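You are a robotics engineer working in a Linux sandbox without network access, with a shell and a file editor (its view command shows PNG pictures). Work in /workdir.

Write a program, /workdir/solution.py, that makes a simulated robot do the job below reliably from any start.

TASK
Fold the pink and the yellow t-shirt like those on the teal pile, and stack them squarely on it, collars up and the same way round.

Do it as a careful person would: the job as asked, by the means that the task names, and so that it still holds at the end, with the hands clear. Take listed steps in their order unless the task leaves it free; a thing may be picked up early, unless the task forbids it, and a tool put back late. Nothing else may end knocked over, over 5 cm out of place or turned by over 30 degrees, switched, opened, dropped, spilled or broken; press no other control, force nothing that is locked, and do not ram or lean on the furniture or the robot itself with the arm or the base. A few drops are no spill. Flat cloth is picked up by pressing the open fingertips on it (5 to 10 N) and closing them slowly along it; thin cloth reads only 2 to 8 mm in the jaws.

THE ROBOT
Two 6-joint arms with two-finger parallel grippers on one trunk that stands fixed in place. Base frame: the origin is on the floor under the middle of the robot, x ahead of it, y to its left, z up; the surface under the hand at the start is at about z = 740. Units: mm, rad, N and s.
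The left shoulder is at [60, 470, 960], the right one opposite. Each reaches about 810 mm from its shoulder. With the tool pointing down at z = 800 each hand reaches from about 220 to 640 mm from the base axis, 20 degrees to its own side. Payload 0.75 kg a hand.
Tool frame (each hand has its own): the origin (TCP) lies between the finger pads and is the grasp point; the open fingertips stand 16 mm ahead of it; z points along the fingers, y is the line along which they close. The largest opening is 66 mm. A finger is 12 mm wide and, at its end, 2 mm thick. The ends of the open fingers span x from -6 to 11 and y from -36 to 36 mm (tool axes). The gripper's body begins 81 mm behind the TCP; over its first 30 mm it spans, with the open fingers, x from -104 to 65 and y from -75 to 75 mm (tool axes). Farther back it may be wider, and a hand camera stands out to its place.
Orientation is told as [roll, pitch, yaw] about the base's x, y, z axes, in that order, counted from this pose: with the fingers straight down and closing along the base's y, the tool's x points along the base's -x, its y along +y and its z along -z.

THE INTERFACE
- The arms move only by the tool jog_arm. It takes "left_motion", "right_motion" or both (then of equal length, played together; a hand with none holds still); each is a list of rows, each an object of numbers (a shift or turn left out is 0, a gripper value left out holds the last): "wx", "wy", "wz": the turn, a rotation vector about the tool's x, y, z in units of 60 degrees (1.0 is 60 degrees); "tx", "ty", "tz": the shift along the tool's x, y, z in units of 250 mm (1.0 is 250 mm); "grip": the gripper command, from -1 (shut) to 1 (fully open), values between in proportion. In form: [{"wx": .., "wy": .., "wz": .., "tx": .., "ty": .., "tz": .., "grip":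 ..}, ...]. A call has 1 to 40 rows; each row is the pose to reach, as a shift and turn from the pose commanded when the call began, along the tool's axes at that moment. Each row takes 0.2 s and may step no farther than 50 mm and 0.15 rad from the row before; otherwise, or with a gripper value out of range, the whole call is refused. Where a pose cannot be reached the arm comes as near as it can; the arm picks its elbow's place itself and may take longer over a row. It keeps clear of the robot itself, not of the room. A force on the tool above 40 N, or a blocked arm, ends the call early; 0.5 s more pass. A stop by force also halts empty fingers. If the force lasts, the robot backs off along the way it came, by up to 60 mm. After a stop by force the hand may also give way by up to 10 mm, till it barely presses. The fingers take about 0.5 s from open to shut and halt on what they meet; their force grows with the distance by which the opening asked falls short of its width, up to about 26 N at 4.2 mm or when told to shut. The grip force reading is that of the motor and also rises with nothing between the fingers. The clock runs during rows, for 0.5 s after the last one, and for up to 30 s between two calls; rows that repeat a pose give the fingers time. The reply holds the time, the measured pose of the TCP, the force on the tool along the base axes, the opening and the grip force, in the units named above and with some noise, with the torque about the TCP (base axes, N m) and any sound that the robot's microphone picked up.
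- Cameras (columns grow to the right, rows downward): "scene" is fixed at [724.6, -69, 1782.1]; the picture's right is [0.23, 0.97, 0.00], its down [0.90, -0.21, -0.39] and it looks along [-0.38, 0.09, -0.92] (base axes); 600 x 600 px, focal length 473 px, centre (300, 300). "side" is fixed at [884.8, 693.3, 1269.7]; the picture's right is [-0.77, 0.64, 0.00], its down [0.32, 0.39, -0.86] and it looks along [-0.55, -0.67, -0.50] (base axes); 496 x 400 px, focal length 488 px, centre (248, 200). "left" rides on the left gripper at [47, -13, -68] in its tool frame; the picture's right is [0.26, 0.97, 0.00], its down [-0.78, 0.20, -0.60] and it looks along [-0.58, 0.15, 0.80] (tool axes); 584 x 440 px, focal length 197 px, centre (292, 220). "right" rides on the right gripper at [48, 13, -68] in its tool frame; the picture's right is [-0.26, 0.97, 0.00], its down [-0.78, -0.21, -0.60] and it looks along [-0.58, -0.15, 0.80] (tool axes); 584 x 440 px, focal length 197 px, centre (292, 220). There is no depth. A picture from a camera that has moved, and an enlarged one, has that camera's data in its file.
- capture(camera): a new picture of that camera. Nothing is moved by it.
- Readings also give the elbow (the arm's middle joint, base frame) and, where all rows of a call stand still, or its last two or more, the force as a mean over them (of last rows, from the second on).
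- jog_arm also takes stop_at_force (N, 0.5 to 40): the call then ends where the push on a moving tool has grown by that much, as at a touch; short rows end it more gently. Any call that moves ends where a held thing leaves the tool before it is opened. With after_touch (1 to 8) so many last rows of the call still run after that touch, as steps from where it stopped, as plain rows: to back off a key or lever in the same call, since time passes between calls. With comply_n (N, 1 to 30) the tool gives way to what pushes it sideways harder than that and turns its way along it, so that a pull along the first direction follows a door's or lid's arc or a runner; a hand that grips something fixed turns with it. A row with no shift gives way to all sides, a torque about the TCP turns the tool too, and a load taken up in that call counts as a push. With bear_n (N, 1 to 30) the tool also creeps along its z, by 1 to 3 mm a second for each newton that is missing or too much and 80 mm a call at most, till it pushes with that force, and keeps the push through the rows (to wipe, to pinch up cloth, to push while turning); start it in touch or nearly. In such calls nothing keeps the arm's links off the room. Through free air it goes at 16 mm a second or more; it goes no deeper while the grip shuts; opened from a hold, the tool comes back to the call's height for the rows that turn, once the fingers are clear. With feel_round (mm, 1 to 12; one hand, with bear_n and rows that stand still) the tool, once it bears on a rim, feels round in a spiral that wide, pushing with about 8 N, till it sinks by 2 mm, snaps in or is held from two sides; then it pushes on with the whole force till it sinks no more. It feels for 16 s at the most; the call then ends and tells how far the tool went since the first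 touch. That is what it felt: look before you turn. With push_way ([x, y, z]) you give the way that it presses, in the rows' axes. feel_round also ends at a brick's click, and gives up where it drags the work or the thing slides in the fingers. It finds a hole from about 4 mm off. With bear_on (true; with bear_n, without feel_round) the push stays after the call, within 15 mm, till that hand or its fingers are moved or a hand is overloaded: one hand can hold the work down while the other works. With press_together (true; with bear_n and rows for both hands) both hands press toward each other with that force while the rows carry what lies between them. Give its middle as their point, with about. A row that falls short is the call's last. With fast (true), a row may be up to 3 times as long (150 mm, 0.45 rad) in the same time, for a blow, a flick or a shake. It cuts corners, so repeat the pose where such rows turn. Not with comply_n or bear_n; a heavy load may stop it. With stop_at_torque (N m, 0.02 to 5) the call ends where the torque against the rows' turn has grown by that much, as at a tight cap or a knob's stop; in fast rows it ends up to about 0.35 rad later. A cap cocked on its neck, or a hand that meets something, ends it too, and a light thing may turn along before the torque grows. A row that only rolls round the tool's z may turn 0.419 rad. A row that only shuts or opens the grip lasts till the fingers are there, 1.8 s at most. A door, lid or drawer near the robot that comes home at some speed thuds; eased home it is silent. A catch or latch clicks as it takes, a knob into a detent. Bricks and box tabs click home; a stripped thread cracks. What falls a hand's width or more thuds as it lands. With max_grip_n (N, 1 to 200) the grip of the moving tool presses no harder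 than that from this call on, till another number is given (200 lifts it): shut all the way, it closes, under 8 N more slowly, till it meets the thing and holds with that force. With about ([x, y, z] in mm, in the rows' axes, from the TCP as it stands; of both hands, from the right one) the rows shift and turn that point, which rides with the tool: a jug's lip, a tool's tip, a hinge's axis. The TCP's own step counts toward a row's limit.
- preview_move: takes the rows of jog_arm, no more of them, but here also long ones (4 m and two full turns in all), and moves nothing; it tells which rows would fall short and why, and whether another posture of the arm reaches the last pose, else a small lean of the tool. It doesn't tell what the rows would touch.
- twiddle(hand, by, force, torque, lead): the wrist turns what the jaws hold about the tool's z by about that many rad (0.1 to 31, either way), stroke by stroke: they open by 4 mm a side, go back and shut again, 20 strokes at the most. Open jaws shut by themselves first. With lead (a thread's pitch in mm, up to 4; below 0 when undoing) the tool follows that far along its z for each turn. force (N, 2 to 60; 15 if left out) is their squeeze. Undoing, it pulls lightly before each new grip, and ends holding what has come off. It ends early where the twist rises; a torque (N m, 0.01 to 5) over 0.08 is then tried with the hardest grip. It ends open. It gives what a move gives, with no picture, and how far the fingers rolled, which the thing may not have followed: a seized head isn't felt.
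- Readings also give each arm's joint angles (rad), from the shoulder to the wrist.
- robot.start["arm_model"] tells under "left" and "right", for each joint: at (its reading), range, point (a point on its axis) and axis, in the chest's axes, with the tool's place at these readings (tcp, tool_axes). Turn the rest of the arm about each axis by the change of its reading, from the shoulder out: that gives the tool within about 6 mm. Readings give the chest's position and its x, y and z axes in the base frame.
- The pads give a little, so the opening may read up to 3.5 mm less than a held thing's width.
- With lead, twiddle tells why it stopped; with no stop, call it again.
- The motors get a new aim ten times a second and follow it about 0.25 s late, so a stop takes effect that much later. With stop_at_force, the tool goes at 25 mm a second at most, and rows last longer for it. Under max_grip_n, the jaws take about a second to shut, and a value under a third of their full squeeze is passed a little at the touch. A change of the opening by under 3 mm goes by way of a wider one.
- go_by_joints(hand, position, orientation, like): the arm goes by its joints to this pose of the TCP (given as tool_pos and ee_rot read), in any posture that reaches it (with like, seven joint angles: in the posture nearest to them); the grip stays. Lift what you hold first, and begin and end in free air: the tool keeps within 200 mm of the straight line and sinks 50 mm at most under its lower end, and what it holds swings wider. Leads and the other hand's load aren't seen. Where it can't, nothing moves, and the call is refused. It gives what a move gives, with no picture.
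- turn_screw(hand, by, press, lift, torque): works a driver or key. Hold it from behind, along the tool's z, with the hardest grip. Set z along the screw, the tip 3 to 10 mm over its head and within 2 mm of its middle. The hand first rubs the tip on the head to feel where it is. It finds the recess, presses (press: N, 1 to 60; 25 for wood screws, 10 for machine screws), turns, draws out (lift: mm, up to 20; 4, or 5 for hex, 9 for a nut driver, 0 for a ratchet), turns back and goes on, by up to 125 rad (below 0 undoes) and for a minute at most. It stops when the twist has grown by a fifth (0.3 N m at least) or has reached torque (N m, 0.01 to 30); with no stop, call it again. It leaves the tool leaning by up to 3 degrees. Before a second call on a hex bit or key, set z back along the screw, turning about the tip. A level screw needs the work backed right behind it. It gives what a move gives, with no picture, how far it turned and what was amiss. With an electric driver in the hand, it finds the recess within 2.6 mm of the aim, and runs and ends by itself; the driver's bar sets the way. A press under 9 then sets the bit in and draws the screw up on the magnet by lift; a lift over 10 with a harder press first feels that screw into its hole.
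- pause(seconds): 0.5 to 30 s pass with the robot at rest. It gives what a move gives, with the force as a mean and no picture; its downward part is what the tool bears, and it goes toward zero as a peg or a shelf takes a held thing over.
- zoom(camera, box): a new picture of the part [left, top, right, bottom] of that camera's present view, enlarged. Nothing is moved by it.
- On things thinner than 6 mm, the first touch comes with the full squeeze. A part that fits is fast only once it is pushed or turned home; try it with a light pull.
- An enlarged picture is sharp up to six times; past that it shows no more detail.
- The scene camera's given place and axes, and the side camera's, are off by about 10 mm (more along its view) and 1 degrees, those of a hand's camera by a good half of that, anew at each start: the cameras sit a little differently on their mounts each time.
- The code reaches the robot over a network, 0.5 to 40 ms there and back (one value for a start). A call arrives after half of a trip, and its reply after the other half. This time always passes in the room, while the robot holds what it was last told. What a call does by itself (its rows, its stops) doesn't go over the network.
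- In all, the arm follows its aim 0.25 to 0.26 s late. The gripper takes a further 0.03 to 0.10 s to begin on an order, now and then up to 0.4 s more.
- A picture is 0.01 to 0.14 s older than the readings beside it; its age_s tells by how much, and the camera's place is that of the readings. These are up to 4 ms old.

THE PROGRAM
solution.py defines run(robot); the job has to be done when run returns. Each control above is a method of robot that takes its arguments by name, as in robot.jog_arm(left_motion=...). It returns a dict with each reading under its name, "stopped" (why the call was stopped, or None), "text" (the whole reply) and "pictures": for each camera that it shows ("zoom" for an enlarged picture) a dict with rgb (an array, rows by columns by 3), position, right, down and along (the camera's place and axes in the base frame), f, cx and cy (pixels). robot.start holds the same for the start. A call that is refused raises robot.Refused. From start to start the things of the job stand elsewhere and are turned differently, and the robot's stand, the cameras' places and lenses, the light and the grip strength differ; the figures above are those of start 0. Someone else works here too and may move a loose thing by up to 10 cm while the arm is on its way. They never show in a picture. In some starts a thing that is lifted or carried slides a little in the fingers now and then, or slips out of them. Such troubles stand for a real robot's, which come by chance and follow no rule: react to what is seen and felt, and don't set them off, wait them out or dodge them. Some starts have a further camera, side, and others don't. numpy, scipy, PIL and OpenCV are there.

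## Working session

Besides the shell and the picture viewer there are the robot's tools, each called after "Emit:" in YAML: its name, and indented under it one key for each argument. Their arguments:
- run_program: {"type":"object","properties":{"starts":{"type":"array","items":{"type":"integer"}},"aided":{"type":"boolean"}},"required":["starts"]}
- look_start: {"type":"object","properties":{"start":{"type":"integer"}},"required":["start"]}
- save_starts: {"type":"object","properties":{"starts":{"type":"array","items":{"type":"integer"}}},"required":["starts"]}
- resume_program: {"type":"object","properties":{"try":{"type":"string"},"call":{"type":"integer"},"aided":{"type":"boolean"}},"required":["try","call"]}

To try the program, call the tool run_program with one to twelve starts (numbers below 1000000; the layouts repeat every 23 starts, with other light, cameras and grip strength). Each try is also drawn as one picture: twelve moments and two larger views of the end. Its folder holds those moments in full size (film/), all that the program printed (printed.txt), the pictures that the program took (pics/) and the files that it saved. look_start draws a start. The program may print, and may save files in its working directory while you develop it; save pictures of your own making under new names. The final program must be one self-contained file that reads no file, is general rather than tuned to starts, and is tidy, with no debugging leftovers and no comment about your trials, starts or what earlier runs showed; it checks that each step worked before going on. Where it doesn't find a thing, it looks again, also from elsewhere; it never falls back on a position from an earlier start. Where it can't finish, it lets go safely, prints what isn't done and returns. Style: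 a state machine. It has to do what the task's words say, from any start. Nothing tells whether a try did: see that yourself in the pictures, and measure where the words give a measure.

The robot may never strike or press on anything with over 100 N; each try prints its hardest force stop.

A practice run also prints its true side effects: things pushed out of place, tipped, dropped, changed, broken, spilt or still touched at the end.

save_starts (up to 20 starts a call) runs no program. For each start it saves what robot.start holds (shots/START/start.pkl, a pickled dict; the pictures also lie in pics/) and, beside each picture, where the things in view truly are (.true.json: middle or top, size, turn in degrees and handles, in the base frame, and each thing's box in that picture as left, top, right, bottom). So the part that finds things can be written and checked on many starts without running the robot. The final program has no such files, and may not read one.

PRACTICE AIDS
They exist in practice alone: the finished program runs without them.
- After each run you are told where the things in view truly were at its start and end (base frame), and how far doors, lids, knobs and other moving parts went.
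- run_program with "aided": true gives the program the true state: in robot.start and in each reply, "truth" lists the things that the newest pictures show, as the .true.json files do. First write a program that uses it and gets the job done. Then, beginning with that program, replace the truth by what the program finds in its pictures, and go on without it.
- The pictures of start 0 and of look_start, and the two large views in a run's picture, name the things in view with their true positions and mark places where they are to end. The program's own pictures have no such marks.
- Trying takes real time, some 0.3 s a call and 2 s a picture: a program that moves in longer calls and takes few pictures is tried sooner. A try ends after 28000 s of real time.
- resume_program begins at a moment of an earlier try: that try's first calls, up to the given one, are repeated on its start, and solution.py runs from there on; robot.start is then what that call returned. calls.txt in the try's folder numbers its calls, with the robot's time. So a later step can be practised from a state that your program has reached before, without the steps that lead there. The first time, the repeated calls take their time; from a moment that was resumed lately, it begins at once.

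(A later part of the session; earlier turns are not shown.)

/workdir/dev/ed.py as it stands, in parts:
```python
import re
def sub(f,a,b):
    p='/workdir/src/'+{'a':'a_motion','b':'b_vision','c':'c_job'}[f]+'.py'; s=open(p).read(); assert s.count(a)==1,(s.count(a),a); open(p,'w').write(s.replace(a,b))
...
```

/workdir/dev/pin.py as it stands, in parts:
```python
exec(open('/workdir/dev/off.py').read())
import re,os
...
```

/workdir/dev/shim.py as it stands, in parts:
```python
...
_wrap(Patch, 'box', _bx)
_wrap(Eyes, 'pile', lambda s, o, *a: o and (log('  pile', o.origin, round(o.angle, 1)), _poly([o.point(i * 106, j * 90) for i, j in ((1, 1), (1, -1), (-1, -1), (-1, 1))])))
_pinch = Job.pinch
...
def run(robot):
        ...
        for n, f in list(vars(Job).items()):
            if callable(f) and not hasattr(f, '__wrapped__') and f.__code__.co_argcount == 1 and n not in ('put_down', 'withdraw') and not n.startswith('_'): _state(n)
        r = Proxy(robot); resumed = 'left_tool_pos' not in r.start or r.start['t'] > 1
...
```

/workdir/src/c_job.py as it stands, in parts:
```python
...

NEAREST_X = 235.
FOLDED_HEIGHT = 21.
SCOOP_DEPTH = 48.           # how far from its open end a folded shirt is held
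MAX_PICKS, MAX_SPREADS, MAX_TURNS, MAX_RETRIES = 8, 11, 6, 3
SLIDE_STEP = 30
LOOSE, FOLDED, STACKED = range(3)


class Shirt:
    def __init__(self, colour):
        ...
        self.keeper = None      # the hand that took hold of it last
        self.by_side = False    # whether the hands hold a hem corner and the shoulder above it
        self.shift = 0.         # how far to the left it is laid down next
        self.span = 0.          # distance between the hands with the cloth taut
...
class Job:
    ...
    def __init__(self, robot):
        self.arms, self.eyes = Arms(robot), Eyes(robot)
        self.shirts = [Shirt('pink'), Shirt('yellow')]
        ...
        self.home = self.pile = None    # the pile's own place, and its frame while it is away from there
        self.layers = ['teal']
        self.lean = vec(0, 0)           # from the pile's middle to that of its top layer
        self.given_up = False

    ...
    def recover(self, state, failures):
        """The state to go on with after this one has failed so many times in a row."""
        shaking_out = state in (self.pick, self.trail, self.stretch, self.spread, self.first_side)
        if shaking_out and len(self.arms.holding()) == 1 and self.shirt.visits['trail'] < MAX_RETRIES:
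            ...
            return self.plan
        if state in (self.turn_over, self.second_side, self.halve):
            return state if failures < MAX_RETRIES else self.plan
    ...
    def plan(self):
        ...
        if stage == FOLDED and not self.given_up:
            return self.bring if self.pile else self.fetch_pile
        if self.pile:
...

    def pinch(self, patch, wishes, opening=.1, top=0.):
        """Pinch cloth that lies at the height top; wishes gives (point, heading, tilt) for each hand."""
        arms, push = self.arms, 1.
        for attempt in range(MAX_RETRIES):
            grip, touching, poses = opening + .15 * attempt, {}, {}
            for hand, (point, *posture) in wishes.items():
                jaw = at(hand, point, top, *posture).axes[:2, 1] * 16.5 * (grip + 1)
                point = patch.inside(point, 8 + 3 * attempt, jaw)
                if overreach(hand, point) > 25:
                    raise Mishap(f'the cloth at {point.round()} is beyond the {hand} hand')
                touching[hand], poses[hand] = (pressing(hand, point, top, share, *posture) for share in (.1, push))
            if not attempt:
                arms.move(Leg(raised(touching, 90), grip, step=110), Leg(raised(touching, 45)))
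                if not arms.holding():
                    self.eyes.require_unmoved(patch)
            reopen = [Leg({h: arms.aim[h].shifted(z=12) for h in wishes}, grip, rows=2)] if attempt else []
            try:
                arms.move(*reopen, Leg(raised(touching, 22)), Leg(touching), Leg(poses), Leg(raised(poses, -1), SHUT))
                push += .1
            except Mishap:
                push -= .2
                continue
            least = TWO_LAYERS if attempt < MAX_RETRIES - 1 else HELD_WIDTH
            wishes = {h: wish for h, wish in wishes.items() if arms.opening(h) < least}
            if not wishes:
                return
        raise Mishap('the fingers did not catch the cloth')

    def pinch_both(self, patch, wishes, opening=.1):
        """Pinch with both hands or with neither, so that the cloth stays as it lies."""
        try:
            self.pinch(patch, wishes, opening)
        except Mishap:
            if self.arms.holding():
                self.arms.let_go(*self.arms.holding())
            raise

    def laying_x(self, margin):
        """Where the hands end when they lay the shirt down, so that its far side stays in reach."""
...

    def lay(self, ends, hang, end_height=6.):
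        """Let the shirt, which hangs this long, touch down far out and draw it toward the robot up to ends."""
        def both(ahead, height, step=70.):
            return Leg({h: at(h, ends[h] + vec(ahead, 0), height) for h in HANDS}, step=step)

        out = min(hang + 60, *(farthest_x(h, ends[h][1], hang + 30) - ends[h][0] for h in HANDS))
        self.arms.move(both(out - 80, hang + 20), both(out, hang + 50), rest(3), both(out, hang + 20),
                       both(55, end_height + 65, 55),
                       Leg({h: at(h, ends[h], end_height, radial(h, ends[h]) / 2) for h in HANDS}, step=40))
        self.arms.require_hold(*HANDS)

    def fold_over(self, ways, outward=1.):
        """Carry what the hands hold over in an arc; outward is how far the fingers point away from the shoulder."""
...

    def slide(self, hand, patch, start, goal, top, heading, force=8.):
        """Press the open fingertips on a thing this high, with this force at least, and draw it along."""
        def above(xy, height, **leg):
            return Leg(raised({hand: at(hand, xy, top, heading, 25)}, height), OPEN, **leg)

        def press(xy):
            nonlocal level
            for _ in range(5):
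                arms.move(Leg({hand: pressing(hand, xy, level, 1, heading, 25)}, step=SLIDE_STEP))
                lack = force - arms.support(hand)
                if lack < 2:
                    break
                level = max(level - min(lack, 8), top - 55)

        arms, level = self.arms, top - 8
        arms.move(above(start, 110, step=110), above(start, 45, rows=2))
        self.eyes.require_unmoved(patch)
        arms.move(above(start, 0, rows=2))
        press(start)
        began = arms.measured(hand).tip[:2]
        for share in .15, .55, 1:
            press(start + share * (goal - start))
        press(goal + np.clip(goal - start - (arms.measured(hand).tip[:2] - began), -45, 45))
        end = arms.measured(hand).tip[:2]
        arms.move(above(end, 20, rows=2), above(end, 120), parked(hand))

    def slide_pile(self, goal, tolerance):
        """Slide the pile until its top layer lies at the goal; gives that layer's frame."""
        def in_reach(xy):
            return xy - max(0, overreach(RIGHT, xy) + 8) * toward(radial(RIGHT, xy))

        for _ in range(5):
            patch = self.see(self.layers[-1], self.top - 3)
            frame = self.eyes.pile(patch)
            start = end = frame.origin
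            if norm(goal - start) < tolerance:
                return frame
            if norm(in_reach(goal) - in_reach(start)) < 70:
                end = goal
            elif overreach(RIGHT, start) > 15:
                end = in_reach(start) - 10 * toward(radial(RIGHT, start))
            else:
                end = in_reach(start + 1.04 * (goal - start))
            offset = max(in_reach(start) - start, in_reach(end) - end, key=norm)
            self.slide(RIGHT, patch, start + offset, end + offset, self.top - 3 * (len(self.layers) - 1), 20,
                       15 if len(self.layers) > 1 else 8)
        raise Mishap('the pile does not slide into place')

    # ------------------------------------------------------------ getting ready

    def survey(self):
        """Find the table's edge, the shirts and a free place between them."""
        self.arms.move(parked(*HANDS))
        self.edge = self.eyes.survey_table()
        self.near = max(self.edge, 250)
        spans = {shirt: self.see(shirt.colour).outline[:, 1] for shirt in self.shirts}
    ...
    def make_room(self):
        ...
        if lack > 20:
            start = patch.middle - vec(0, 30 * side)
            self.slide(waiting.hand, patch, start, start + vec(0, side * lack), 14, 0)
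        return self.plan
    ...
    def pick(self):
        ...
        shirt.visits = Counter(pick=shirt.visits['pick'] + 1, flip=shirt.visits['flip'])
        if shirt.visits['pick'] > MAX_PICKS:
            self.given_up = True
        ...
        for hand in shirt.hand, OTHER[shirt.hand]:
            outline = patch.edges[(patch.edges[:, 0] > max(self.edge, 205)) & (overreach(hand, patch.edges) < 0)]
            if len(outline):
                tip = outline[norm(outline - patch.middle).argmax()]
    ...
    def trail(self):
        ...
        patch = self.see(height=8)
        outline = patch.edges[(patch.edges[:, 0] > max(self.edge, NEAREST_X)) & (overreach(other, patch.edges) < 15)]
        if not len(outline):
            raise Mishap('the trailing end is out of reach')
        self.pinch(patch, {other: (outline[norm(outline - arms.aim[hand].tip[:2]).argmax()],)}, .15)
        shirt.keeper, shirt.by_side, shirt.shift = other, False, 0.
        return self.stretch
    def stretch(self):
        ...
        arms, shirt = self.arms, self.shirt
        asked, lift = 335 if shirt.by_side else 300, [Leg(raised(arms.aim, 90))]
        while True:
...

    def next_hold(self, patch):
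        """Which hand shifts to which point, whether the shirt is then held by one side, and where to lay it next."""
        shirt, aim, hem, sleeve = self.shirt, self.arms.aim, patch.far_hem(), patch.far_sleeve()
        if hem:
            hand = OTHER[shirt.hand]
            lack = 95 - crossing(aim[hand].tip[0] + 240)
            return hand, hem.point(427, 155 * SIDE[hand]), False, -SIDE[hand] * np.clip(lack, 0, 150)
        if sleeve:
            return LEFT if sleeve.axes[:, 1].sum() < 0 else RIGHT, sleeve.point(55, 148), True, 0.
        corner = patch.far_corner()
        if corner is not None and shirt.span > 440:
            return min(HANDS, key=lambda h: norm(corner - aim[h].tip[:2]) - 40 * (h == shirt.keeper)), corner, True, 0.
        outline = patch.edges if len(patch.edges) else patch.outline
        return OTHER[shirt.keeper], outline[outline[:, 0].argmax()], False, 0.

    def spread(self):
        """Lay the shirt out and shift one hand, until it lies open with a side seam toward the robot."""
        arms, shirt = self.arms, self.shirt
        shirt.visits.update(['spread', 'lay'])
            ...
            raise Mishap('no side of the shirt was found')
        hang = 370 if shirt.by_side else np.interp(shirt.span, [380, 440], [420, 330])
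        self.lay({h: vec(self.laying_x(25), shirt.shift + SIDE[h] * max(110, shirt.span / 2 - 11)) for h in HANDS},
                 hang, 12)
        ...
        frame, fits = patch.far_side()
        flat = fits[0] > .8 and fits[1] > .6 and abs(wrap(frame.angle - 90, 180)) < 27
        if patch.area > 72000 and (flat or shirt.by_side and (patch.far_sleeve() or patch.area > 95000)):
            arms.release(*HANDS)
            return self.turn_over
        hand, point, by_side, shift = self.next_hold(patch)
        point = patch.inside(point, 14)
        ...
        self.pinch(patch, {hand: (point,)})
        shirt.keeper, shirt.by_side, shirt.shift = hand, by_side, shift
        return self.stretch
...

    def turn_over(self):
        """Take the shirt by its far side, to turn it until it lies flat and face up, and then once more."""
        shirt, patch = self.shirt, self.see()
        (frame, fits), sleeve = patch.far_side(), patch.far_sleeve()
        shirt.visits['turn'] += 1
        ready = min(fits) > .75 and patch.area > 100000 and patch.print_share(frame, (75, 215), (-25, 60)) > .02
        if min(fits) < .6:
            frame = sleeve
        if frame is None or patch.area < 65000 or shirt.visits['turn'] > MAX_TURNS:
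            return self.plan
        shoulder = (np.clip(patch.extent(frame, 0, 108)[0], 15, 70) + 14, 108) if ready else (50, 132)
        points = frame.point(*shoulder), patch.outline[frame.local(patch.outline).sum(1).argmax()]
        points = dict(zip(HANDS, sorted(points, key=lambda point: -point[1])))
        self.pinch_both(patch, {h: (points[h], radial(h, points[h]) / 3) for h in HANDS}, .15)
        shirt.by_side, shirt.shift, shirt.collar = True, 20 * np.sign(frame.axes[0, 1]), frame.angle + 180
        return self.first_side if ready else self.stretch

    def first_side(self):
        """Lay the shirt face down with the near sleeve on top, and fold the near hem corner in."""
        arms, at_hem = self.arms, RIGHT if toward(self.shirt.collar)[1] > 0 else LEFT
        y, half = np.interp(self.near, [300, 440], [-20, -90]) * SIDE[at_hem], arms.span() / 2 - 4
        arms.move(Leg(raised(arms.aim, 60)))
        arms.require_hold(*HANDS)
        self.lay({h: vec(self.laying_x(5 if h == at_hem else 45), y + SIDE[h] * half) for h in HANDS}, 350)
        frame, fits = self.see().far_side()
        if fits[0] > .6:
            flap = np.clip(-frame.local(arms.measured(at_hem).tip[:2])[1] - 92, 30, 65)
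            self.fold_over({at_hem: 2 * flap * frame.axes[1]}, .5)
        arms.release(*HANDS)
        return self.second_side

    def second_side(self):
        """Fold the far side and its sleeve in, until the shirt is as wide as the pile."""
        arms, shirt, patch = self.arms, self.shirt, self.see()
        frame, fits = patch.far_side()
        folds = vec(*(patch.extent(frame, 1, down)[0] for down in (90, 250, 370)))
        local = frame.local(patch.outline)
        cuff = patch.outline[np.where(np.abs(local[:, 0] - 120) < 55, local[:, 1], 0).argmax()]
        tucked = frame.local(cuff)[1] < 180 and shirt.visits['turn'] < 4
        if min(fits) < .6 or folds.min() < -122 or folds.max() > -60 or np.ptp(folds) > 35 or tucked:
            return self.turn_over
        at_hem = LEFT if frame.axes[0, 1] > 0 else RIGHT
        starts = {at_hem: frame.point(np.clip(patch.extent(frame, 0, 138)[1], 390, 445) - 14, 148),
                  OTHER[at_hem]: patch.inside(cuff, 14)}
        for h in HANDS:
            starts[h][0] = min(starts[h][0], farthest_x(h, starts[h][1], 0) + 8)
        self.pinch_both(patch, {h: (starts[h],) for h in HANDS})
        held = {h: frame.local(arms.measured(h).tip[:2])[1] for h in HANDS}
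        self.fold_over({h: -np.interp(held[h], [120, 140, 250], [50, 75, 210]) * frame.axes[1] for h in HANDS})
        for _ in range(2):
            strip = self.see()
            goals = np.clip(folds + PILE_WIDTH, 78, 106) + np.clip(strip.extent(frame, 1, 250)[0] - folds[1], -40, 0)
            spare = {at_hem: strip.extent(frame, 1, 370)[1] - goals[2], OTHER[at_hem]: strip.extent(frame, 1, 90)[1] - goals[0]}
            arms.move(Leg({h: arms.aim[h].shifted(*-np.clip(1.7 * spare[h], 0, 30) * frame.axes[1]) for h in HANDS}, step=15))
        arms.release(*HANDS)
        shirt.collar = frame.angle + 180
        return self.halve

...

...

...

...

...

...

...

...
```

View /workdir/view/t.png

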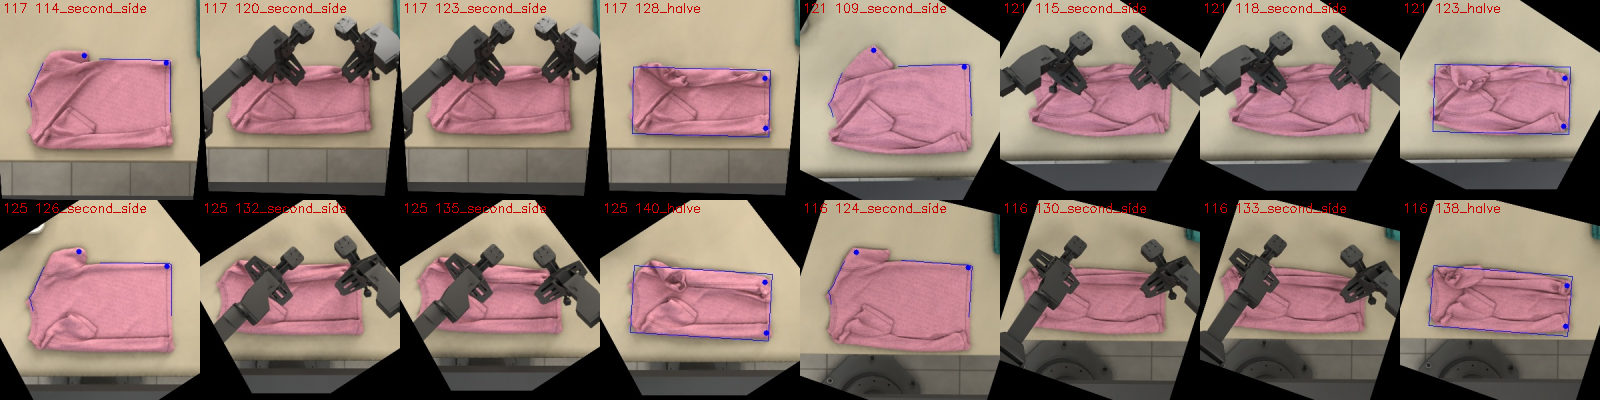

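```bash
cd /workdir; cat > /tmp/e.py <<'E'
import sys; sys.path.insert(0,'/workdir/dev')
from ed import *
# ---------------- motion
sub('a','from collections import','import re\nfrom collections import')
sub('a','''        """Cut the legs into rows of (pose, grip) for every hand that they move."""''','''        """Cut the legs into rows: each is the number of its leg and a pose for every hand that the legs move."""''')
sub('a','''        rows, fine = {h: [] for h in here}, np.linspace(0, 1, 31)
        for leg in legs:''','''        rows, fine = [], np.linspace(0, 1, 31)
        for number, leg in enumerate(legs):''')
sub('a','''            for h in here:
                grip = leg.grip if h in leg.poses else None
                rows[h] += [(Pose(here[h].tcp + k * (goal[h].tcp - here[h].tcp), axes), grip)
                            for k, axes in zip(shares, Slerp(fine, turns[h])(shares).as_matrix())]
                here[h] = rows[h][-1][0]
''','''            axes = {h: Slerp(fine, turns[h])(shares).as_matrix() for h in here}
            rows += [(number, {h: Pose(here[h].tcp + k * (goal[h].tcp - here[h].tcp), axes[h][i]) for h in here})
                     for i, k in enumerate(shares)]
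            here = rows[-1][1]
''')
fn('a','encode','''
    def uncorrected(self, hand, pose):
        return with_joints_turned(hand, pose, -self.offsets[hand])

    def encode(self, hand, pose, leg):
        (origin, axes), pose = self.sent[hand], self.uncorrected(hand, pose)
        shift = axes.T @ (pose.tcp - origin) / 250
        turn = Rotation.from_matrix(axes.T @ pose.axes).as_rotvec() / (np.pi / 3)
        row = dict(zip(('tx', 'ty', 'tz', 'wx', 'wy', 'wz'), map(float, (*shift, *turn))))
        return {**row, 'grip': float(leg.grip)} if hand in leg.poses and leg.grip is not None else row
''')
fn('a','move','''
    def move(self, *legs):
        """Play the legs. Speed alone can trip the force limit, so a fast leg that is stopped goes on slowly."""
        rows = self.rows(legs)
        for part in (rows[first:first + 40] for first in range(0, len(rows), 40)):
            ends = part[-1][1]
            motions = {f'{h}_motion': [self.encode(h, poses[h], legs[number]) for number, poses in part] for h in ends}
            try:
                self.reply = self.robot.jog_arm(fast=True, **motions)
            except self.robot.Refused as refusal:
                raise Mishap(f'a move was refused: {refusal}') from refusal
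            stopped = self.reply['stopped']
            if stopped or 'out of reach' in self.reply['text']:
                for h in HANDS if stopped else ends:
                    self.aim[h], self.sent[h] = self.measured(h), self.read(h)
                row = re.search(r'row (\\d+).*force', stopped or '')
                remaining = legs[part[min(int(row[1]), len(part)) - 1][0]:] if row else ()
                if not remaining or remaining[0].step <= SLOW_STEP:
                    raise Mishap(f"a move ended early: {stopped or 'out of reach'}")
                self.move(*(leg._replace(step=min(leg.step, SLOW_STEP)) for leg in remaining))
                return
            for h, pose in ends.items():
                self.aim[h], self.sent[h] = pose, self.uncorrected(h, pose)
''')
sub('a',"Leg = namedtuple","SLOW_STEP = 40.\nLeg = namedtuple")
fn('a','rest','''
def rest(rows, hands=HANDS):
    return Leg({}, rows=rows)
''')
sub('a','def rest(rows, hands=HANDS):','def rest(rows):')
sub('a','''                remaining = legs[part[min(int(row[1]), len(part)) - 1][0]:] if row else ()
                if not remaining or remaining[0].step <= SLOW_STEP:
                    raise Mishap(f"a move ended early: {stopped or 'out of reach'}")
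                self.move(*(leg._replace(step=min(leg.step, SLOW_STEP)) for leg in remaining))
''','''                begun = [number for number, _ in part[:int(row[1])] if legs[number].poses] if row else []
                if not begun or legs[begun[-1]].step <= SLOW_STEP:
                    raise Mishap(f"a move ended early: {stopped or 'out of reach'}")
                self.move(*(leg._replace(step=min(leg.step, SLOW_STEP)) for leg in legs[begun[-1]:]))
''')
sub('a','''    def lag(self, hand):''','''    def camera_error(self, hand):
        """By how much the hand's camera is shifted and turned from where it is read."""
        read, true = self.read(hand), self.measured(hand)
        shift = true.tcp - read.tcp + (true.axes - read.axes) @ vec(48, -13 * SIDE[hand], -68)
        return np.r_[shift, np.degrees(Rotation.from_matrix(true.axes @ read.axes.T).as_rotvec())]

    def lag(self, hand):''')
# ---------------- vision
sub('b','''    def __init__(self, colour, height, coloured, hidden):
        self.colour, self.height = colour, height''','''    def __init__(self, colour, height, camera, coloured, hidden):
        self.colour, self.height, self.camera = colour, height, camera''')
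sub('b','np.arange(-27, 28, 3)','np.arange(-33, 34, 3)')
fn('b','pile','')
sub('b','''    def find(self, lines''','''    def top_of_pile(self, size):
        """The frame of a folded shirt of this size, along it toward the collar; a part of it in view is enough."""
        if len(self.edges) < 60:
            raise Mishap('too little of the pile is in view')
        shrink = (self.colour == 'teal') * (PILE_HEIGHT - 8) / (self.camera[2] - TABLE_Z)       # its sides show as well
        half = size / 2

        def misfit(q):
            frame = Frame(q[:2], q[2])
            below, local = frame.local(self.camera[:2]), frame.local(self.edges)
            high, low = half + shrink * np.maximum(0, below - half), -half + shrink * np.minimum(0, below + half)
            return np.maximum(local - high, low - local).max(1)

        corner = vec(self.edges[:, 0].min() + half[0], self.edges[:, 1].max() - half[1])
        q = least_squares(misfit, [*corner, 0], loss='cauchy', f_scale=3).x
        return Frame(q[:2], q[2])

    def find(self, lines''')
sub('b','''    """The scene camera."""

    def __init__(self, robot):
        self.robot = robot
        self.error = np.zeros(6)
        self.whole = robot.start['pictures']['scene']
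        self.tone, self.brightness = vec(0, 0), 0.

    def capture(self):
        self.whole = remounted(self.robot.capture(camera='scene')['pictures']['scene'], self.error)''','''    """A camera that looks down on the table."""

    def __init__(self, robot, camera, error):
        self.robot, self.camera, self.error = robot, camera, error
        self.whole = None                               # its last whole picture
        self.tone, self.brightness = vec(0, 0), 0.      # how it shows the bare table

    def capture(self):
        self.whole = remounted(self.robot.capture(camera=self.camera)['pictures'][self.camera], self.error)''')
sub('b',"self.robot.zoom(camera='scene',","self.robot.zoom(camera=self.camera,")
sub('b','''    def survey_table(self):
        """Learn the table's colour and give the x of its near edge."""
        view = from_above(self.capture(), 0)
        top = view[cells(grid(np.arange(470, 780, 6), np.arange(-250, 250, 6)))].reshape(-1, 3)
        top = top[top[:, 1] > .75 * np.percentile(top[:, 1], 75)]
        self.tone, self.brightness = np.median(chroma(top), 0), np.median(top[:, 1])
        xs = np.arange(130, 560, 2.)
        profile = np.median(view[cells(''','''    def learn_table(self, xy):
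        """Learn the table's colour from the area round xy."""
        top = from_above(self.capture(), 0)[cells(xy + grid(np.arange(-155, 155, 6), np.arange(-250, 250, 6)))]
        top = top[top[..., 1] >= .75 * np.percentile(top[..., 1], 75)]
        self.tone, self.brightness = np.median(chroma(top), 0), np.median(top[:, 1])

    def table_edge(self):
        """The x of the table's near edge."""
        self.learn_table(vec(625, 0))
        xs = np.arange(130, 560, 2.)
        profile = np.median(from_above(self.whole, 0)[cells(''')
sub('b',"Patch(colour, height, coloured,","Patch(colour, height, picture['position'], coloured,")
# ---------------- job
sub('c','''NEAREST_X = 235.
FOLDED_HEIGHT = 21.''','''NEAREST_X = 260.            # nearer than this the hands would meet the robot's stand
STRIP_WIDTH = 164.          # of a shirt with both sides folded in; it settles a little wider
FOLDED_HEIGHT = 21.''')
sub('c','''MAX_PICKS, MAX_SPREADS, MAX_TURNS, MAX_RETRIES = 8, 11, 6, 3
SLIDE_STEP = 30
LOOSE, FOLDED, STACKED = range(3)
''','''MAX_PICKS, MAX_SPREADS, MAX_TURNS, MAX_RETRIES = 12, 11, 5, 3
PATIENCE = 1000.            # seconds after which no shirt is begun anew
LOOSE, FOLDED, STACKED = range(3)
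Layer = namedtuple('Layer', 'colour size offset')
''')
sub('c','''        self.by_side = False    # whether the hands hold a hem corner and the shoulder above it
''','''        self.at_hem = None      # the hand at a hem corner, once the other has the shoulder above it
''')
sub('c',"Arms(robot), Eyes(robot)","Arms(robot), Eyes(robot, 'scene', np.zeros(6))")
sub('c','''        self.layers = ['teal']
        self.lean = vec(0, 0)           # from the pile's middle to that of its top layer
''','''        self.layers = [Layer('teal', vec(PILE_LENGTH, PILE_WIDTH), vec(0, 0))]
''')
sub('c',"(self.turn_over, self.second_side, self.halve):","(self.turn_over, self.second_side, self.square_up, self.halve):")
fn('c','see','''
    def look_down(self, hand, xy, colour, height):
        """Look for the cloth with a hand's camera, from above xy."""
        arms = self.arms
        turning = [Leg({hand: at(hand, xy, 280, tilt=37, roll=roll)}, OPEN, step=110) for roll in (70, 155)]
        arms.move(*turning, rest(1))
        eyes = Eyes(arms.robot, hand, arms.camera_error(hand))
        eyes.learn_table(vec(self.edge + 220, xy[1]))
        patch = eyes.look(colour, height)
        arms.move(turning[0], parked(hand))
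        return patch

    def see(self, colour=None, height=4.):
        """The cloth of this colour; if it is not found, look with the arms out of the way, then from the hands."""
        colour, arms = colour or self.shirt.colour, self.arms
        patch, empty = self.eyes.look(colour, height), [h for h in HANDS if not arms.holds(h)]
        if patch is None and empty:
            arms.move(parked(*empty))
            patch = self.eyes.look(colour, height)
        for hand in empty if len(empty) == 2 else ():
            patch = patch or self.look_down(hand, vec(self.edge + 250, 350 * SIDE[hand]), colour, height)
        if patch is None:
            raise Mishap(f'no {colour} cloth is in view')
        return patch

    def see_pile(self):
        """The frame of the pile, as told by its top layer."""
        layer = self.layers[-1]
        patch = self.see(layer.colour, self.top - 3)
        if len(patch.edges) < .8 * len(patch.outline):
            patch = self.look_down(RIGHT, patch.middle, layer.colour, self.top - 3) or patch
        frame = patch.top_of_pile(layer.size)
        return frame._replace(origin=frame.origin - layer.offset)
''')
fn('c','pinch','''
    def pinch(self, patch, wishes, opening=.1, top=0.):
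        """Pinch cloth that lies at the height top; wishes gives (point, heading, tilt) for each hand."""
        def poses(shares):
            return {h: pressing(h, points[h], top, shares[h], *wishes[h][1:]).shifted(*-lag[h]) for h in wishes}

        arms, light = self.arms, dict.fromkeys(wishes, .1)
        push, lag = dict.fromkeys(wishes, 1.), dict.fromkeys(wishes, np.zeros(3))
        for attempt in range(MAX_RETRIES):
            grip, points = opening + .15 * attempt, {}
            for hand, (point, *posture) in wishes.items():
                jaw = at(hand, point, top, *posture).axes[:2, 1] * 16.5 * (grip + 1)
                points[hand] = patch.inside(point, 8 + 4 * attempt, jaw)
                if overreach(hand, points[hand]) > 25:
                    raise Mishap(f'the cloth at {points[hand].round()} is beyond the {hand} hand')
            if not attempt:
                arms.move(Leg(raised(poses(light), 90), grip, step=110), Leg(raised(poses(light), 45)))
                lag = {h: np.clip(arms.lag(h), (-6, -6, 0), (6, 6, 15)) for h in wishes}
                if not arms.holding():
                    self.eyes.require_unmoved(patch)
            reopen = [Leg({h: arms.aim[h].shifted(z=12) for h in wishes}, grip, rows=2)] if attempt else []
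            touching, pressed = poses(light), poses(push)
            try:
                arms.move(*reopen, Leg(raised(touching, 22)), Leg(touching), Leg(pressed, step=SLOW_STEP),
                          Leg(raised(pressed, -1), SHUT, SLOW_STEP))
            except Mishap:
                push = {h: push[h] - .25 for h in wishes}
                continue
            push = {h: push[h] + np.clip((12 - arms.support(h)) / 10, .1, .7) for h in wishes}
            least = TWO_LAYERS if attempt < MAX_RETRIES - 1 else HELD_WIDTH
            wishes = {h: wish for h, wish in wishes.items() if arms.opening(h) < least}
            if not wishes:
                return
        raise Mishap('the fingers did not catch the cloth')
''')
fn('c','lay','''
    def lay(self, ends, hang, end_height=6.):
        """Swing the shirt, which hangs this long, outward, let it touch down and draw it toward the robot up to ends."""
        def both(ahead, height, step=70.):
            return Leg({h: at(h, ends[h] + vec(ahead, 0), height) for h in HANDS}, step=step)

        out = min(hang + 50, *(farthest_x(h, ends[h][1], hang + 15) - ends[h][0] for h in HANDS))
        self.arms.move(both(max(out - 330, 380 - self.near), hang + 60), rest(4), both(out, hang + 15, 145), rest(1),
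                       both(out, hang - 35), both(55, end_height + 65, 80),
                       Leg({h: at(h, ends[h], end_height, radial(h, ends[h]) / 2) for h in HANDS}, step=40))
        self.arms.require_hold(*HANDS)
''')
fn('c','slide','''
    def slide(self, hand, patch, start, goal, top, heading, force=8.):
        """Press the open fingertips on a thing this high, with this force at least, and draw it along."""
        def above(xy, height, **leg):
            return Leg(raised({hand: at(hand, xy, top, heading, 25)}, height), OPEN, **leg)

        def press(xy):
            nonlocal level
            for _ in range(6):
                arms.move(Leg({hand: pressing(hand, xy, level, 1, heading, 25)}, step=45))
                lack = force - arms.support(hand)
                if lack < 3 or level < top - 45:
                    break
                level -= min(lack, 8)

        arms, level = self.arms, top - 4
        arms.move(above(start, 110, step=110), above(start, 45, rows=2))
        if patch:
            self.eyes.require_unmoved(patch)
        arms.move(above(start, 0, rows=2))
        press(start)
        began = arms.measured(hand).tip[:2]
        for share in .15, .55, 1:
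            press(start + share * (goal - start))
        press(goal + np.clip(goal - start - (arms.measured(hand).tip[:2] - began), -45, 45))
        end = arms.measured(hand).tip[:2]
        arms.move(above(end, 20, rows=2), above(end, 120), parked(hand))

    def shove(self, patch, spots, pivot, way, turn):
        """Press the shut fingertips on two spots of the cloth, shift it by way and turn it about the pivot."""
        def tips(k):
            frame = Frame(pivot + k * (way + 10 * unit(way)), 1.07 * k * turn)
            return {h: at(h, frame.point(*spots[h] - pivot), -8, -70 * SIDE[h], 38).shifted(z=-lag[h]) for h in HANDS}

        arms, lag = self.arms, dict.fromkeys(HANDS, 0.)
        arms.move(Leg(raised(tips(0), 100), SHUT, step=110), Leg(raised(tips(0), 55)))
        lag = {h: np.clip(arms.lag(h)[2], 0, 12) for h in HANDS}
        self.eyes.require_unmoved(patch)
        arms.move(Leg(tips(0), rows=3), *(Leg(tips(k), step=30) for k in np.linspace(0, 1, 7)[1:]),
                  Leg(raised(tips(1), 100)), aside(*HANDS))
''')
fn('c','slide_pile','''
    def slide_pile(self, goal, tolerance):
        """Slide the pile until it lies at the goal."""
        def in_reach(xy):
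            return xy - max(0, overreach(RIGHT, xy) + 8) * toward(radial(RIGHT, xy))

        for _ in range(5):
            frame = self.see_pile()
            start = end = frame.origin
            if self.pile is None and (self.home is None or norm(start - self.home) > 30):
                self.home = start
            if norm(goal - start) < tolerance:
                self.pile = frame
                return
            if norm(in_reach(goal) - in_reach(start)) < 70:
                end = goal
            elif overreach(RIGHT, start) > 15:
                end = in_reach(start) - 10 * toward(radial(RIGHT, start))
            else:
                end = in_reach(start + (1.04 if len(self.layers) == 1 else 1) * (goal - start))
            offset = max(in_reach(start) - start, in_reach(end) - end, key=norm)
            before = self.eyes.patch(self.eyes.whole, self.layers[-1].colour, self.top - 3)
            self.slide(RIGHT, before, start + offset, end + offset, self.top - 4 * len(self.layers), 20,
                       15 if len(self.layers) > 1 else 10)
            self.pile = Frame(end, frame.angle)
        raise Mishap('the pile does not slide into place')
''')
s=open('/workdir/src/c_job.py').read()
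s=s.replace("survey_table()","table_edge()").replace("max(self.edge, 250)","max(self.edge, NEAREST_X + 15)")
open('/workdir/src/c_job.py','w').write(s)
sub('c',"start + vec(0, side * lack), 14, 0)","start + vec(0, side * lack), 16, 0, 5)")
sub('c','''            start = patch.middle - vec(0, 30 * side)
''','''            start = np.maximum(patch.middle - vec(0, 30 * side), (min(330, patch.middle[0] + 45), -np.inf))
''')
sub('c','''        if shirt.visits['pick'] > MAX_PICKS:''','''        if shirt.visits['pick'] > MAX_PICKS or self.arms.reply['t'] > PATIENCE:''')
sub('c','''            outline = patch.edges[(patch.edges[:, 0] > max(self.edge, 205)) & (overreach(hand, patch.edges) < 0)]
''','''            outline = self.within_reach(hand, patch.edges, 0)
''')
sub('c','''        outline = patch.edges[(patch.edges[:, 0] > max(self.edge, NEAREST_X)) & (overreach(other, patch.edges) < 15)]
''','''        outline = self.within_reach(other, patch.edges, 15)
''')
sub('c','''    def laying_x(self''','''    def within_reach(self, hand, points, slack):
        """Those of the points at which the hand can pinch."""
        return points[(points[:, 0] > max(self.edge, NEAREST_X)) & (overreach(hand, points) < slack)
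                      & (norm(points - SHOULDER[hand][:2]) > 250)]

    def laying_x(self''')
sub('c',"shirt.keeper, shirt.by_side, shirt.shift = other, False, 0.","shirt.keeper, shirt.at_hem, shirt.shift = other, None, 0.")
sub('c',"asked, lift = 335 if shirt.by_side else 300, [Leg","asked, lift = min(335 if shirt.at_hem else 300, max(240, arms.span() + 40)), [Leg")
fn('c','next_hold','''
    def next_hold(self, patch):
        """Which hand shifts to which point, which is at the hem if they then hold a side, and where to lay it next."""
        shirt, aim, hem, sleeve = self.shirt, self.arms.aim, patch.far_hem(), patch.far_sleeve()
        if hem:
            hand = OTHER[shirt.hand]
            lack = 95 - crossing(aim[hand].tip[0] + 240)
            return hand, hem.point(427, 155 * SIDE[hand]), None, -SIDE[hand] * np.clip(lack, 0, 150)
        if sleeve:
            hand = LEFT if sleeve.axes[:, 1].sum() < 0 else RIGHT
            return hand, sleeve.point(55, 148), OTHER[hand], 0.
        corner = patch.far_corner()
        if corner is not None and shirt.span > 440:
            hand = min(HANDS, key=lambda h: norm(corner - aim[h].tip[:2]) - 40 * (h == shirt.keeper))
            return hand, corner, hand, 0.
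        outline = patch.edges if len(patch.edges) else patch.outline
        return OTHER[shirt.keeper], outline[outline[:, 0].argmax()], None, 0.
''')
sub('c','''        hang = 370 if shirt.by_side else np.interp(shirt.span, [380, 440], [420, 330])
''','''        hang = np.interp(shirt.span, [380, 440], [450, 365])
        if shirt.at_hem:
            hang = 385 if shirt.visits['turn'] else 410
''')
sub('c','''        flat = fits[0] > .8 and fits[1] > .6 and abs(wrap(frame.angle - 90, 180)) < 27
        if patch.area > 72000 and (flat or shirt.by_side and (patch.far_sleeve() or patch.area > 95000)):
            arms.release(*HANDS)
            return self.turn_over
        hand, point, by_side, shift''','''        if fits[0] > .8 and fits[1] > .6 and abs(wrap(frame.angle - 90, 180)) < 27:
            shirt.at_hem = hem_hand(frame)
        if shirt.at_hem and patch.area > 72000:
            arms.release(*HANDS)
            return self.turn_over
        hand, point, at_hem, shift''')
sub('c',"shirt.keeper, shirt.by_side, shirt.shift = hand, by_side, shift","shirt.keeper, shirt.at_hem, shirt.shift = hand, at_hem, shift")
sub('c','''class Shirt:''','''def hem_hand(frame):
    """The hand on whose side the hem of a shirt with this frame lies."""
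    return LEFT if frame.axes[0, 1] > 0 else RIGHT


class Shirt:''')
fn('c','turn_over','''
    def turn_over(self):
        """Take the shirt by its far side, to turn it until it lies flat and face up, and then once more."""
        shirt, patch = self.shirt, self.see()
        shirt.visits['turn'] += 1
        if patch.area < 65000 or shirt.visits['turn'] > MAX_TURNS:
            return self.plan
        (frame, fits), sleeve = patch.far_side(), patch.far_sleeve()
        ready = min(fits) > .75 and patch.area > 100000 and patch.print_share(frame, (75, 215), (-25, 60)) > .02
        if ready:
            shoulder = frame.point(np.clip(patch.extent(frame, 0, 90)[0], 12, 65) + 14, 90)
        elif min(fits) > .6 or sleeve:
            frame = frame if min(fits) > .6 else sleeve
            shoulder = frame.point(50, 132)
        else:
            frame = Frame(patch.middle, 90 * SIDE[shirt.at_hem], -SIDE[shirt.at_hem])
            shoulder = patch.corner(frame, (-1, 1), norm(patch.outline - patch.corner(frame, (-1, -1))) < 275)
        shirt.at_hem = hem_hand(frame)
        points = {shirt.at_hem: patch.corner(frame, (1, 1)), OTHER[shirt.at_hem]: shoulder}
        if norm(points[LEFT] - points[RIGHT]) < 260:
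            return self.plan
        self.pinch_both(patch, {h: (points[h], radial(h, points[h]) / 3) for h in HANDS}, .15)
        shirt.shift = 20 * SIDE[shirt.at_hem]
        return self.first_side if ready else self.stretch
''')
sub('b','''    def extent(self''','''    def corner(self, frame, way, among=True):
        """The point of the outline that lies farthest this way in the frame."""
        return self.outline[np.where(among, frame.local(self.outline) @ way, -np.inf).argmax()]

    def extent(self''')
fn('c','first_side','''
    def first_side(self):
        """Lay the shirt face down with the near sleeve on top, and fold the near hem corner in."""
        arms, at_hem = self.arms, self.shirt.at_hem
        y, half = np.interp(self.near, [300, 440], [-20, -90]) * SIDE[at_hem], arms.span() / 2 - 5
        arms.move(Leg(raised(arms.aim, 60)))
        arms.require_hold(*HANDS)
        self.lay({h: vec(self.laying_x(-5 if h == at_hem else 52), y + SIDE[h] * half) for h in HANDS}, 340)
        frame, fits = self.see().far_side()
        if fits[0] > .6:
            flap = np.clip(-frame.local(arms.measured(at_hem).tip[:2])[1] - 74, 40, 80)
            self.fold_over({at_hem: 2 * flap * frame.axes[1]}, .5)
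        arms.release(*HANDS)
        return self.second_side
''')
fn('c','second_side','''
    def second_side(self):
        """Fold the far side and its sleeve in, until the shirt is as wide as the pile."""
        arms, shirt, patch = self.arms, self.shirt, self.see()
        frame, fits = patch.far_side()
        folds = vec(*(patch.extent(frame, 1, down)[0] for down in (110, 250, 370)))
        cuff = patch.corner(frame, (0, 1), np.abs(frame.local(patch.outline)[:, 0] - 120) < 55)
        tucked = frame.local(cuff)[1] < 175 and shirt.visits['turn'] < 4
        if min(fits) < .6 or folds.min() < -112 or folds.max() > -52 or np.ptp(folds) > 35 or tucked:
            return self.turn_over
        at_hem = shirt.at_hem = hem_hand(frame)
        starts = {at_hem: frame.point(np.clip(patch.extent(frame, 0, 138)[1], 390, 445) - 14, 148),
                  OTHER[at_hem]: patch.inside(cuff, 14)}
        for h in HANDS:
            starts[h][0] = min(starts[h][0], farthest_x(h, starts[h][1], 0) + 8)
        self.pinch_both(patch, {h: (starts[h],) for h in HANDS})
        held = {h: frame.local(arms.measured(h).tip[:2])[1] for h in HANDS}
        self.fold_over({h: -np.interp(held[h], [120, 140, 250], [65, 95, 250]) * frame.axes[1] for h in HANDS})
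        for _ in range(3):
            strip = self.see()
            along, across = frame.local(strip.points).T
            goal = np.clip(folds.mean() + STRIP_WIDTH, 74, 98) + np.clip(strip.extent(frame, 1, 250)[0] - folds[1], -40, 0)
            spare = {h: across[(along > 290) if h == at_hem else (along < 210)].max(initial=0) - goal for h in HANDS}
            if max(spare.values()) < 6:
                break
            arms.move(Leg({h: arms.aim[h].shifted(*-np.clip(1.6 * spare[h], 0, 28) * frame.axes[1]) for h in HANDS}, step=15))
        arms.release(*HANDS)
        shirt.collar = frame.angle + 180
        return self.square_up

    def square_up(self):
        """Shove the strip clear of the table's edge, and its hem into the reach of both hands."""
        patch, side = self.see(height=8), SIDE[self.shirt.at_hem]
        frame, length, width = patch.box(90)
        if not (370 < length < 470 and 135 < width < 200):
            return self.plan
        x = np.clip(frame.origin[0], self.near + 22 + width / 2, max(540, self.near + 30 + width / 2))
        y = side * min(side * frame.origin[1], crossing(x - width / 2 + 18) + 14 - length / 2)
        way, turn = vec(x, y) - frame.origin, 90 - frame.angle
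        if norm(way) > 18 or abs(turn) > 9:
            self.shove(patch, {h: frame.point(135 * SIDE[h], 0) for h in HANDS}, frame.origin, way, turn)
        return self.halve
''')
sub('c','''        if not (370 < length < 470 and 150 < width < 220):
            return self.plan
        far = LEFT if frame.axes[0, 1] > 0 else RIGHT
        near, side = OTHER[far], SIDE[far]''','''        if not (370 < length < 470 and 135 < width < 205):
            return self.plan
        far, near, side = shirt.at_hem, OTHER[shirt.at_hem], SIDE[shirt.at_hem]''')
sub('c',"drawn = (min(195, crossing(corners[near][0], 230) - 5) - side * frame.origin[1])","drawn = 155 - side * frame.origin[1]")
sub('c','''        collar = np.percentile(frame.local(self.see().outline)[:, 0], 1)
        arms.move(*(hem_at(collar + 250 - 152 * np.sin(a)''','''        collar = np.clip(np.percentile(frame.local(self.see().outline)[:, 0], 1), drawn - 290, drawn - 230)
        arms.move(*(hem_at(collar + 266 - 137 * np.sin(a)''')
fn('c','swing','''
    def swing(self):
        """Turn the folded shirt with two fingertips until it lies ready, its open end toward the robot."""
        shirt, patch = self.shirt, self.see(height=12)
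        frame, length, width = patch.box(shirt.collar)
        shirt.visits['swing'] += 1
        if not (180 < length < 255 and 135 < width < 212) or shirt.visits['swing'] > 6:
            shirt.stage = LOOSE
            return self.plan
        shirt.collar, turn, way = frame.angle, wrap(180 - frame.angle), self.ready_place - frame.origin
        more_to_fold = any(other.stage == LOOSE for other in self.shirts if other is not shirt)
        if abs(turn) < 10 + 10 * more_to_fold and (norm(way) < 20 + 4 * shirt.visits['swing'] or more_to_fold):
            shirt.visits['swing'] = 0
            if more_to_fold:
                return self.set_aside
            shirt.stage, shirt.set_aside = FOLDED, False
            return self.scoop if self.pile else self.plan
        if abs(turn) > 40:
            spoke = frame.angle + 45 + 90 * round((45 - turn / 2 - frame.angle) / 90)
            spots = {h: frame.origin + 76 * SIDE[h] * toward(spoke) for h in HANDS}
        else:
            spots = {h: frame.point(np.interp(self.near, [340, 440], [0, 45]), -64 * SIDE[h]) for h in HANDS}
        x, y = Frame(frame.origin + way, turn).point(*spots[RIGHT] - frame.origin)
        way[1] -= max(0, y + 10 - crossing(x))
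        self.shove(patch, spots, frame.origin, way, turn)
        shirt.collar = 180.
        return self.swing
''')
sub('c',"goal, 7, -20)","goal, 4, -20)")
sub('c',"self.ready_place, 7, -20)","self.ready_place, 4, -20)")
fn('c','fetch_pile','''
    def fetch_pile(self):
        """Slide the pile to where both hands reach it."""
        self.arms.move(parked(*HANDS))
        self.slide_pile(self.stacking_place, 22)
        return self.plan
''')
sub('c',"self.home + self.lean, 18","self.home, 20")
sub('c','''        eased = {h: np.clip((arms.support(h) - 9) / 2, -3, arms.lag(h)[2] - 3) for h in HANDS}
''','''        eased = {LEFT: arms.lag(LEFT)[2] + .5, RIGHT: .35 * arms.lag(RIGHT)[2]}     # the left finger digs in if it presses
''')
sub('c','''            for _ in range(14):
                arms.move(Leg(grazing(across), step=10))
                stuck = [h for h in HANDS if norm(arms.lag(h)[:2]) > 11]
                eased.update({h: eased[h] + 1.5 for h in stuck})
                if not stuck and across == inside:
                    break
                across = across if stuck else max(inside, across - 13)''','''            for _ in range(16):
                arms.move(Leg(grazing(across), step=10))
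                stuck = [h for h in HANDS if SIDE[h] * arms.lag(h)[:2] @ frame.axes[1] > 10]
                eased.update({h: eased[h] + 2.5 for h in stuck})
                if not stuck and across == inside:
                    break
                across = across if stuck else max(inside, across - 10)''')
fn('c','inspect','''
    def inspect(self):
        """See whether the shirt lies folded and face up, squarely on the pile."""
        shirt, pile, patch = self.shirt, self.pile, self.see(height=self.top + FOLDED_HEIGHT - 3)
        frame, length, width = patch.box(pile.angle)
        shirt.visits['flip'] += 1
        shirt.tidy = (norm(frame.origin - pile.origin) < 32 and abs(frame.angle - pile.angle) < 13
                      and 175 < length < 250 and 145 < width < 222 and patch.print_share(frame, (-90, 30), (-45, 45)) > .03)
        if not shirt.tidy and shirt.visits['flip'] < MAX_RETRIES and self.arms.reply['t'] < PATIENCE - 60:
            return self.unstack
        shirt.stage = STACKED
        self.layers.append(Layer(shirt.colour, vec(length, width), frame.origin - pile.origin))
        return self.plan
''')
s=open('/workdir/dev/shim.py').read()
s=s.replace("_wrap(Eyes, 'pile',","_wrap(Patch, 'top_of_pile',").replace("('put_down', 'withdraw')","('put_down', 'withdraw', 'see_pile')")
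open('/workdir/dev/shim.py','w').write(s)
E
python3 /tmp/e.py; grep -n "by_side\|\.lean\b\|SLIDE_STEP\|survey_table" src/*.py dev/h_*.py dev/fake.py; cat dev/h_*.py; grep -A14 "STATE scoop" runs/059_start124/log.txt | sed -E 's/\. +/ /g; s/\[ +/[/g; s/\.\]/]/g' | cut -c1-110 | head -16
```

```text
def STOP(job,name):
    return job.arms.robot.t>400
def SETUP(job):
    job.survey(); s=job.shirt
    Patch.box=lambda self,a: Box(Frame(job.ready_place+G.get('d',0),a),215,185)
    job.fetch_pile.__wrapped__ if 0 else None
    for f in (job.fetch_pile,job.set_aside):
        try: f()
        except Mishap as m: log(m)
    job.shirt.collar=90; G['d']=vec(20,-150); job.swing(); G['d']=0
    for s in job.shirts: s.stage=FOLDED; s.collar=180
    job.pile=Frame(job.stacking_place,3)
    return 'plan'
def STOP(job,name):
    return job.arms.robot.t>500
def SETUP(job):
    job.survey(); fs=sorted(glob.glob('/workdir/runs/058_start109/v*.pkl')); g=lambda k:[f for f in fs if k in f]
    fs=g('first_side')+g('second_side')*2+g('halve')[:1]*2+g('halve')+g('smooth')+g('swing')[:2]; look=Eyes.look
    def fake(s,colour,height=4.):
        if not fs: raise SystemExit
        d=pickle.load(open(fs.pop(0),'rb')); p=d['picture']; p['rgb']=cv2.imdecode(d['png'],1); k=s.tone,s.brightness; s.tone,s.brightness=d['tone'],d['brightness']
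        o=s.patch(p,d['colour'],d['height']); s.tone,s.brightness=k; return o
    Eyes.look=fake; Eyes.require_unmoved=lambda s,p:0
    return 'turn_over'
def STOP(job,name):
    return job.arms.robot.t>500
def SETUP(job):
    job.survey(); fs=sorted(glob.glob('/workdir/runs/056_start1/v*.pkl'))[4:]; fs=fs[:2]+['/workdir/runs/056_start16/'+f for f in sorted(__import__('os').listdir('/workdir/runs/056_start16')) if f.endswith('spread.pkl')][:3]+fs[2:]; look=Eyes.look
    def fake(s,colour,height=4.):
        if not fs: return look(s,colour,height)
        d=pickle.load(open(fs.pop(0),'rb')); p=d['picture']; p['rgb']=cv2.imdecode(d['png'],1); k=s.tone,s.brightness; s.tone,s.brightness=d['tone'],d['brightness']
        o=s.patch(p,d['colour'],d['height']); s.tone,s.brightness=k; return o
    Eyes.look=fake; Eyes.require_unmoved=lambda s,p:0
    return 'plan'
STATE scoop call 278 t 337.3
  box [435 167] -3 213x193 ext [227 206]
  mv#281 t341.3 l:[385 257 104] e[2 -4 10] Fz4 w60.9 r:[374 83 109] e[1 3 15] Fz4 w61.1  
  mv#283 t342.7 l:[384 257 26] e[1 -4 10] Fz12 w60.4 r:[374 79 28] e[1 -0 12] Fz6 w61.1  
  mv#284 t343.4 l:[384 257 26] e[1 -4 8] Fz8 w60.5 r:[374 79 27] e[1 -0 12] Fz6 w61.1  
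  mv#285 t344.3 l:[388 254 26] e[5 7 8] Fz2 w59.9 r:[382 88 28] e[8 -5 12] Fz6 w61.1  
  mv#286 t345.2 l:[393 248 27] e[11 13 9] Fz3 w60.3 r:[382 101 27] e[8 -4 12] Fz6 w61.1  
  mv#287 t346.0 l:[393 243 27] e[11 8 7] Fz1 w60.8 r:[382 102 27] e[8 -4 12] Fz7 w60.9  
  mv#288 t346.7 l:[392 240 27] e[10 5 6] Fz9 w60.7 r:[382 102 27] e[8 -4 12] Fz6 w60.9  
  mv#289 t347.6 l:[384 221 27] e[3 -1 6] Fz5 w61.1 r:[385 113 27] e[10 -6 12] Fz8 w60.9  
  mv#290 t348.3 l:[385 220 27] e[4 -2 6] Fz4 w61.1 r:[385 113 27] e[10 -5 10] Fz5 w60.6  
  mv#291 t349.0 l:[385 220 27] e[4 -2 6] Fz4 w61.1 r:[385 113 27] e[10 -5 9] Fz3 w60.5  
  mv#292 t349.7 l:[385 220 27] e[4 -2 6] Fz5 w61.1 r:[385 113 27] e[10 -5 7] Fz2 w60.7  
  mv#293 t350.4 l:[385 220 27] e[4 -2 6] Fz5 w61.1 r:[385 113 27] e[10 -5 6] Fz2 w60.9  
  mv#294 t351.2 l:[385 220 27] e[4 -2 6] Fz5 w61.1 r:[385 113 27] e[10 -5 4] Fz-3 w61.1  
--
```

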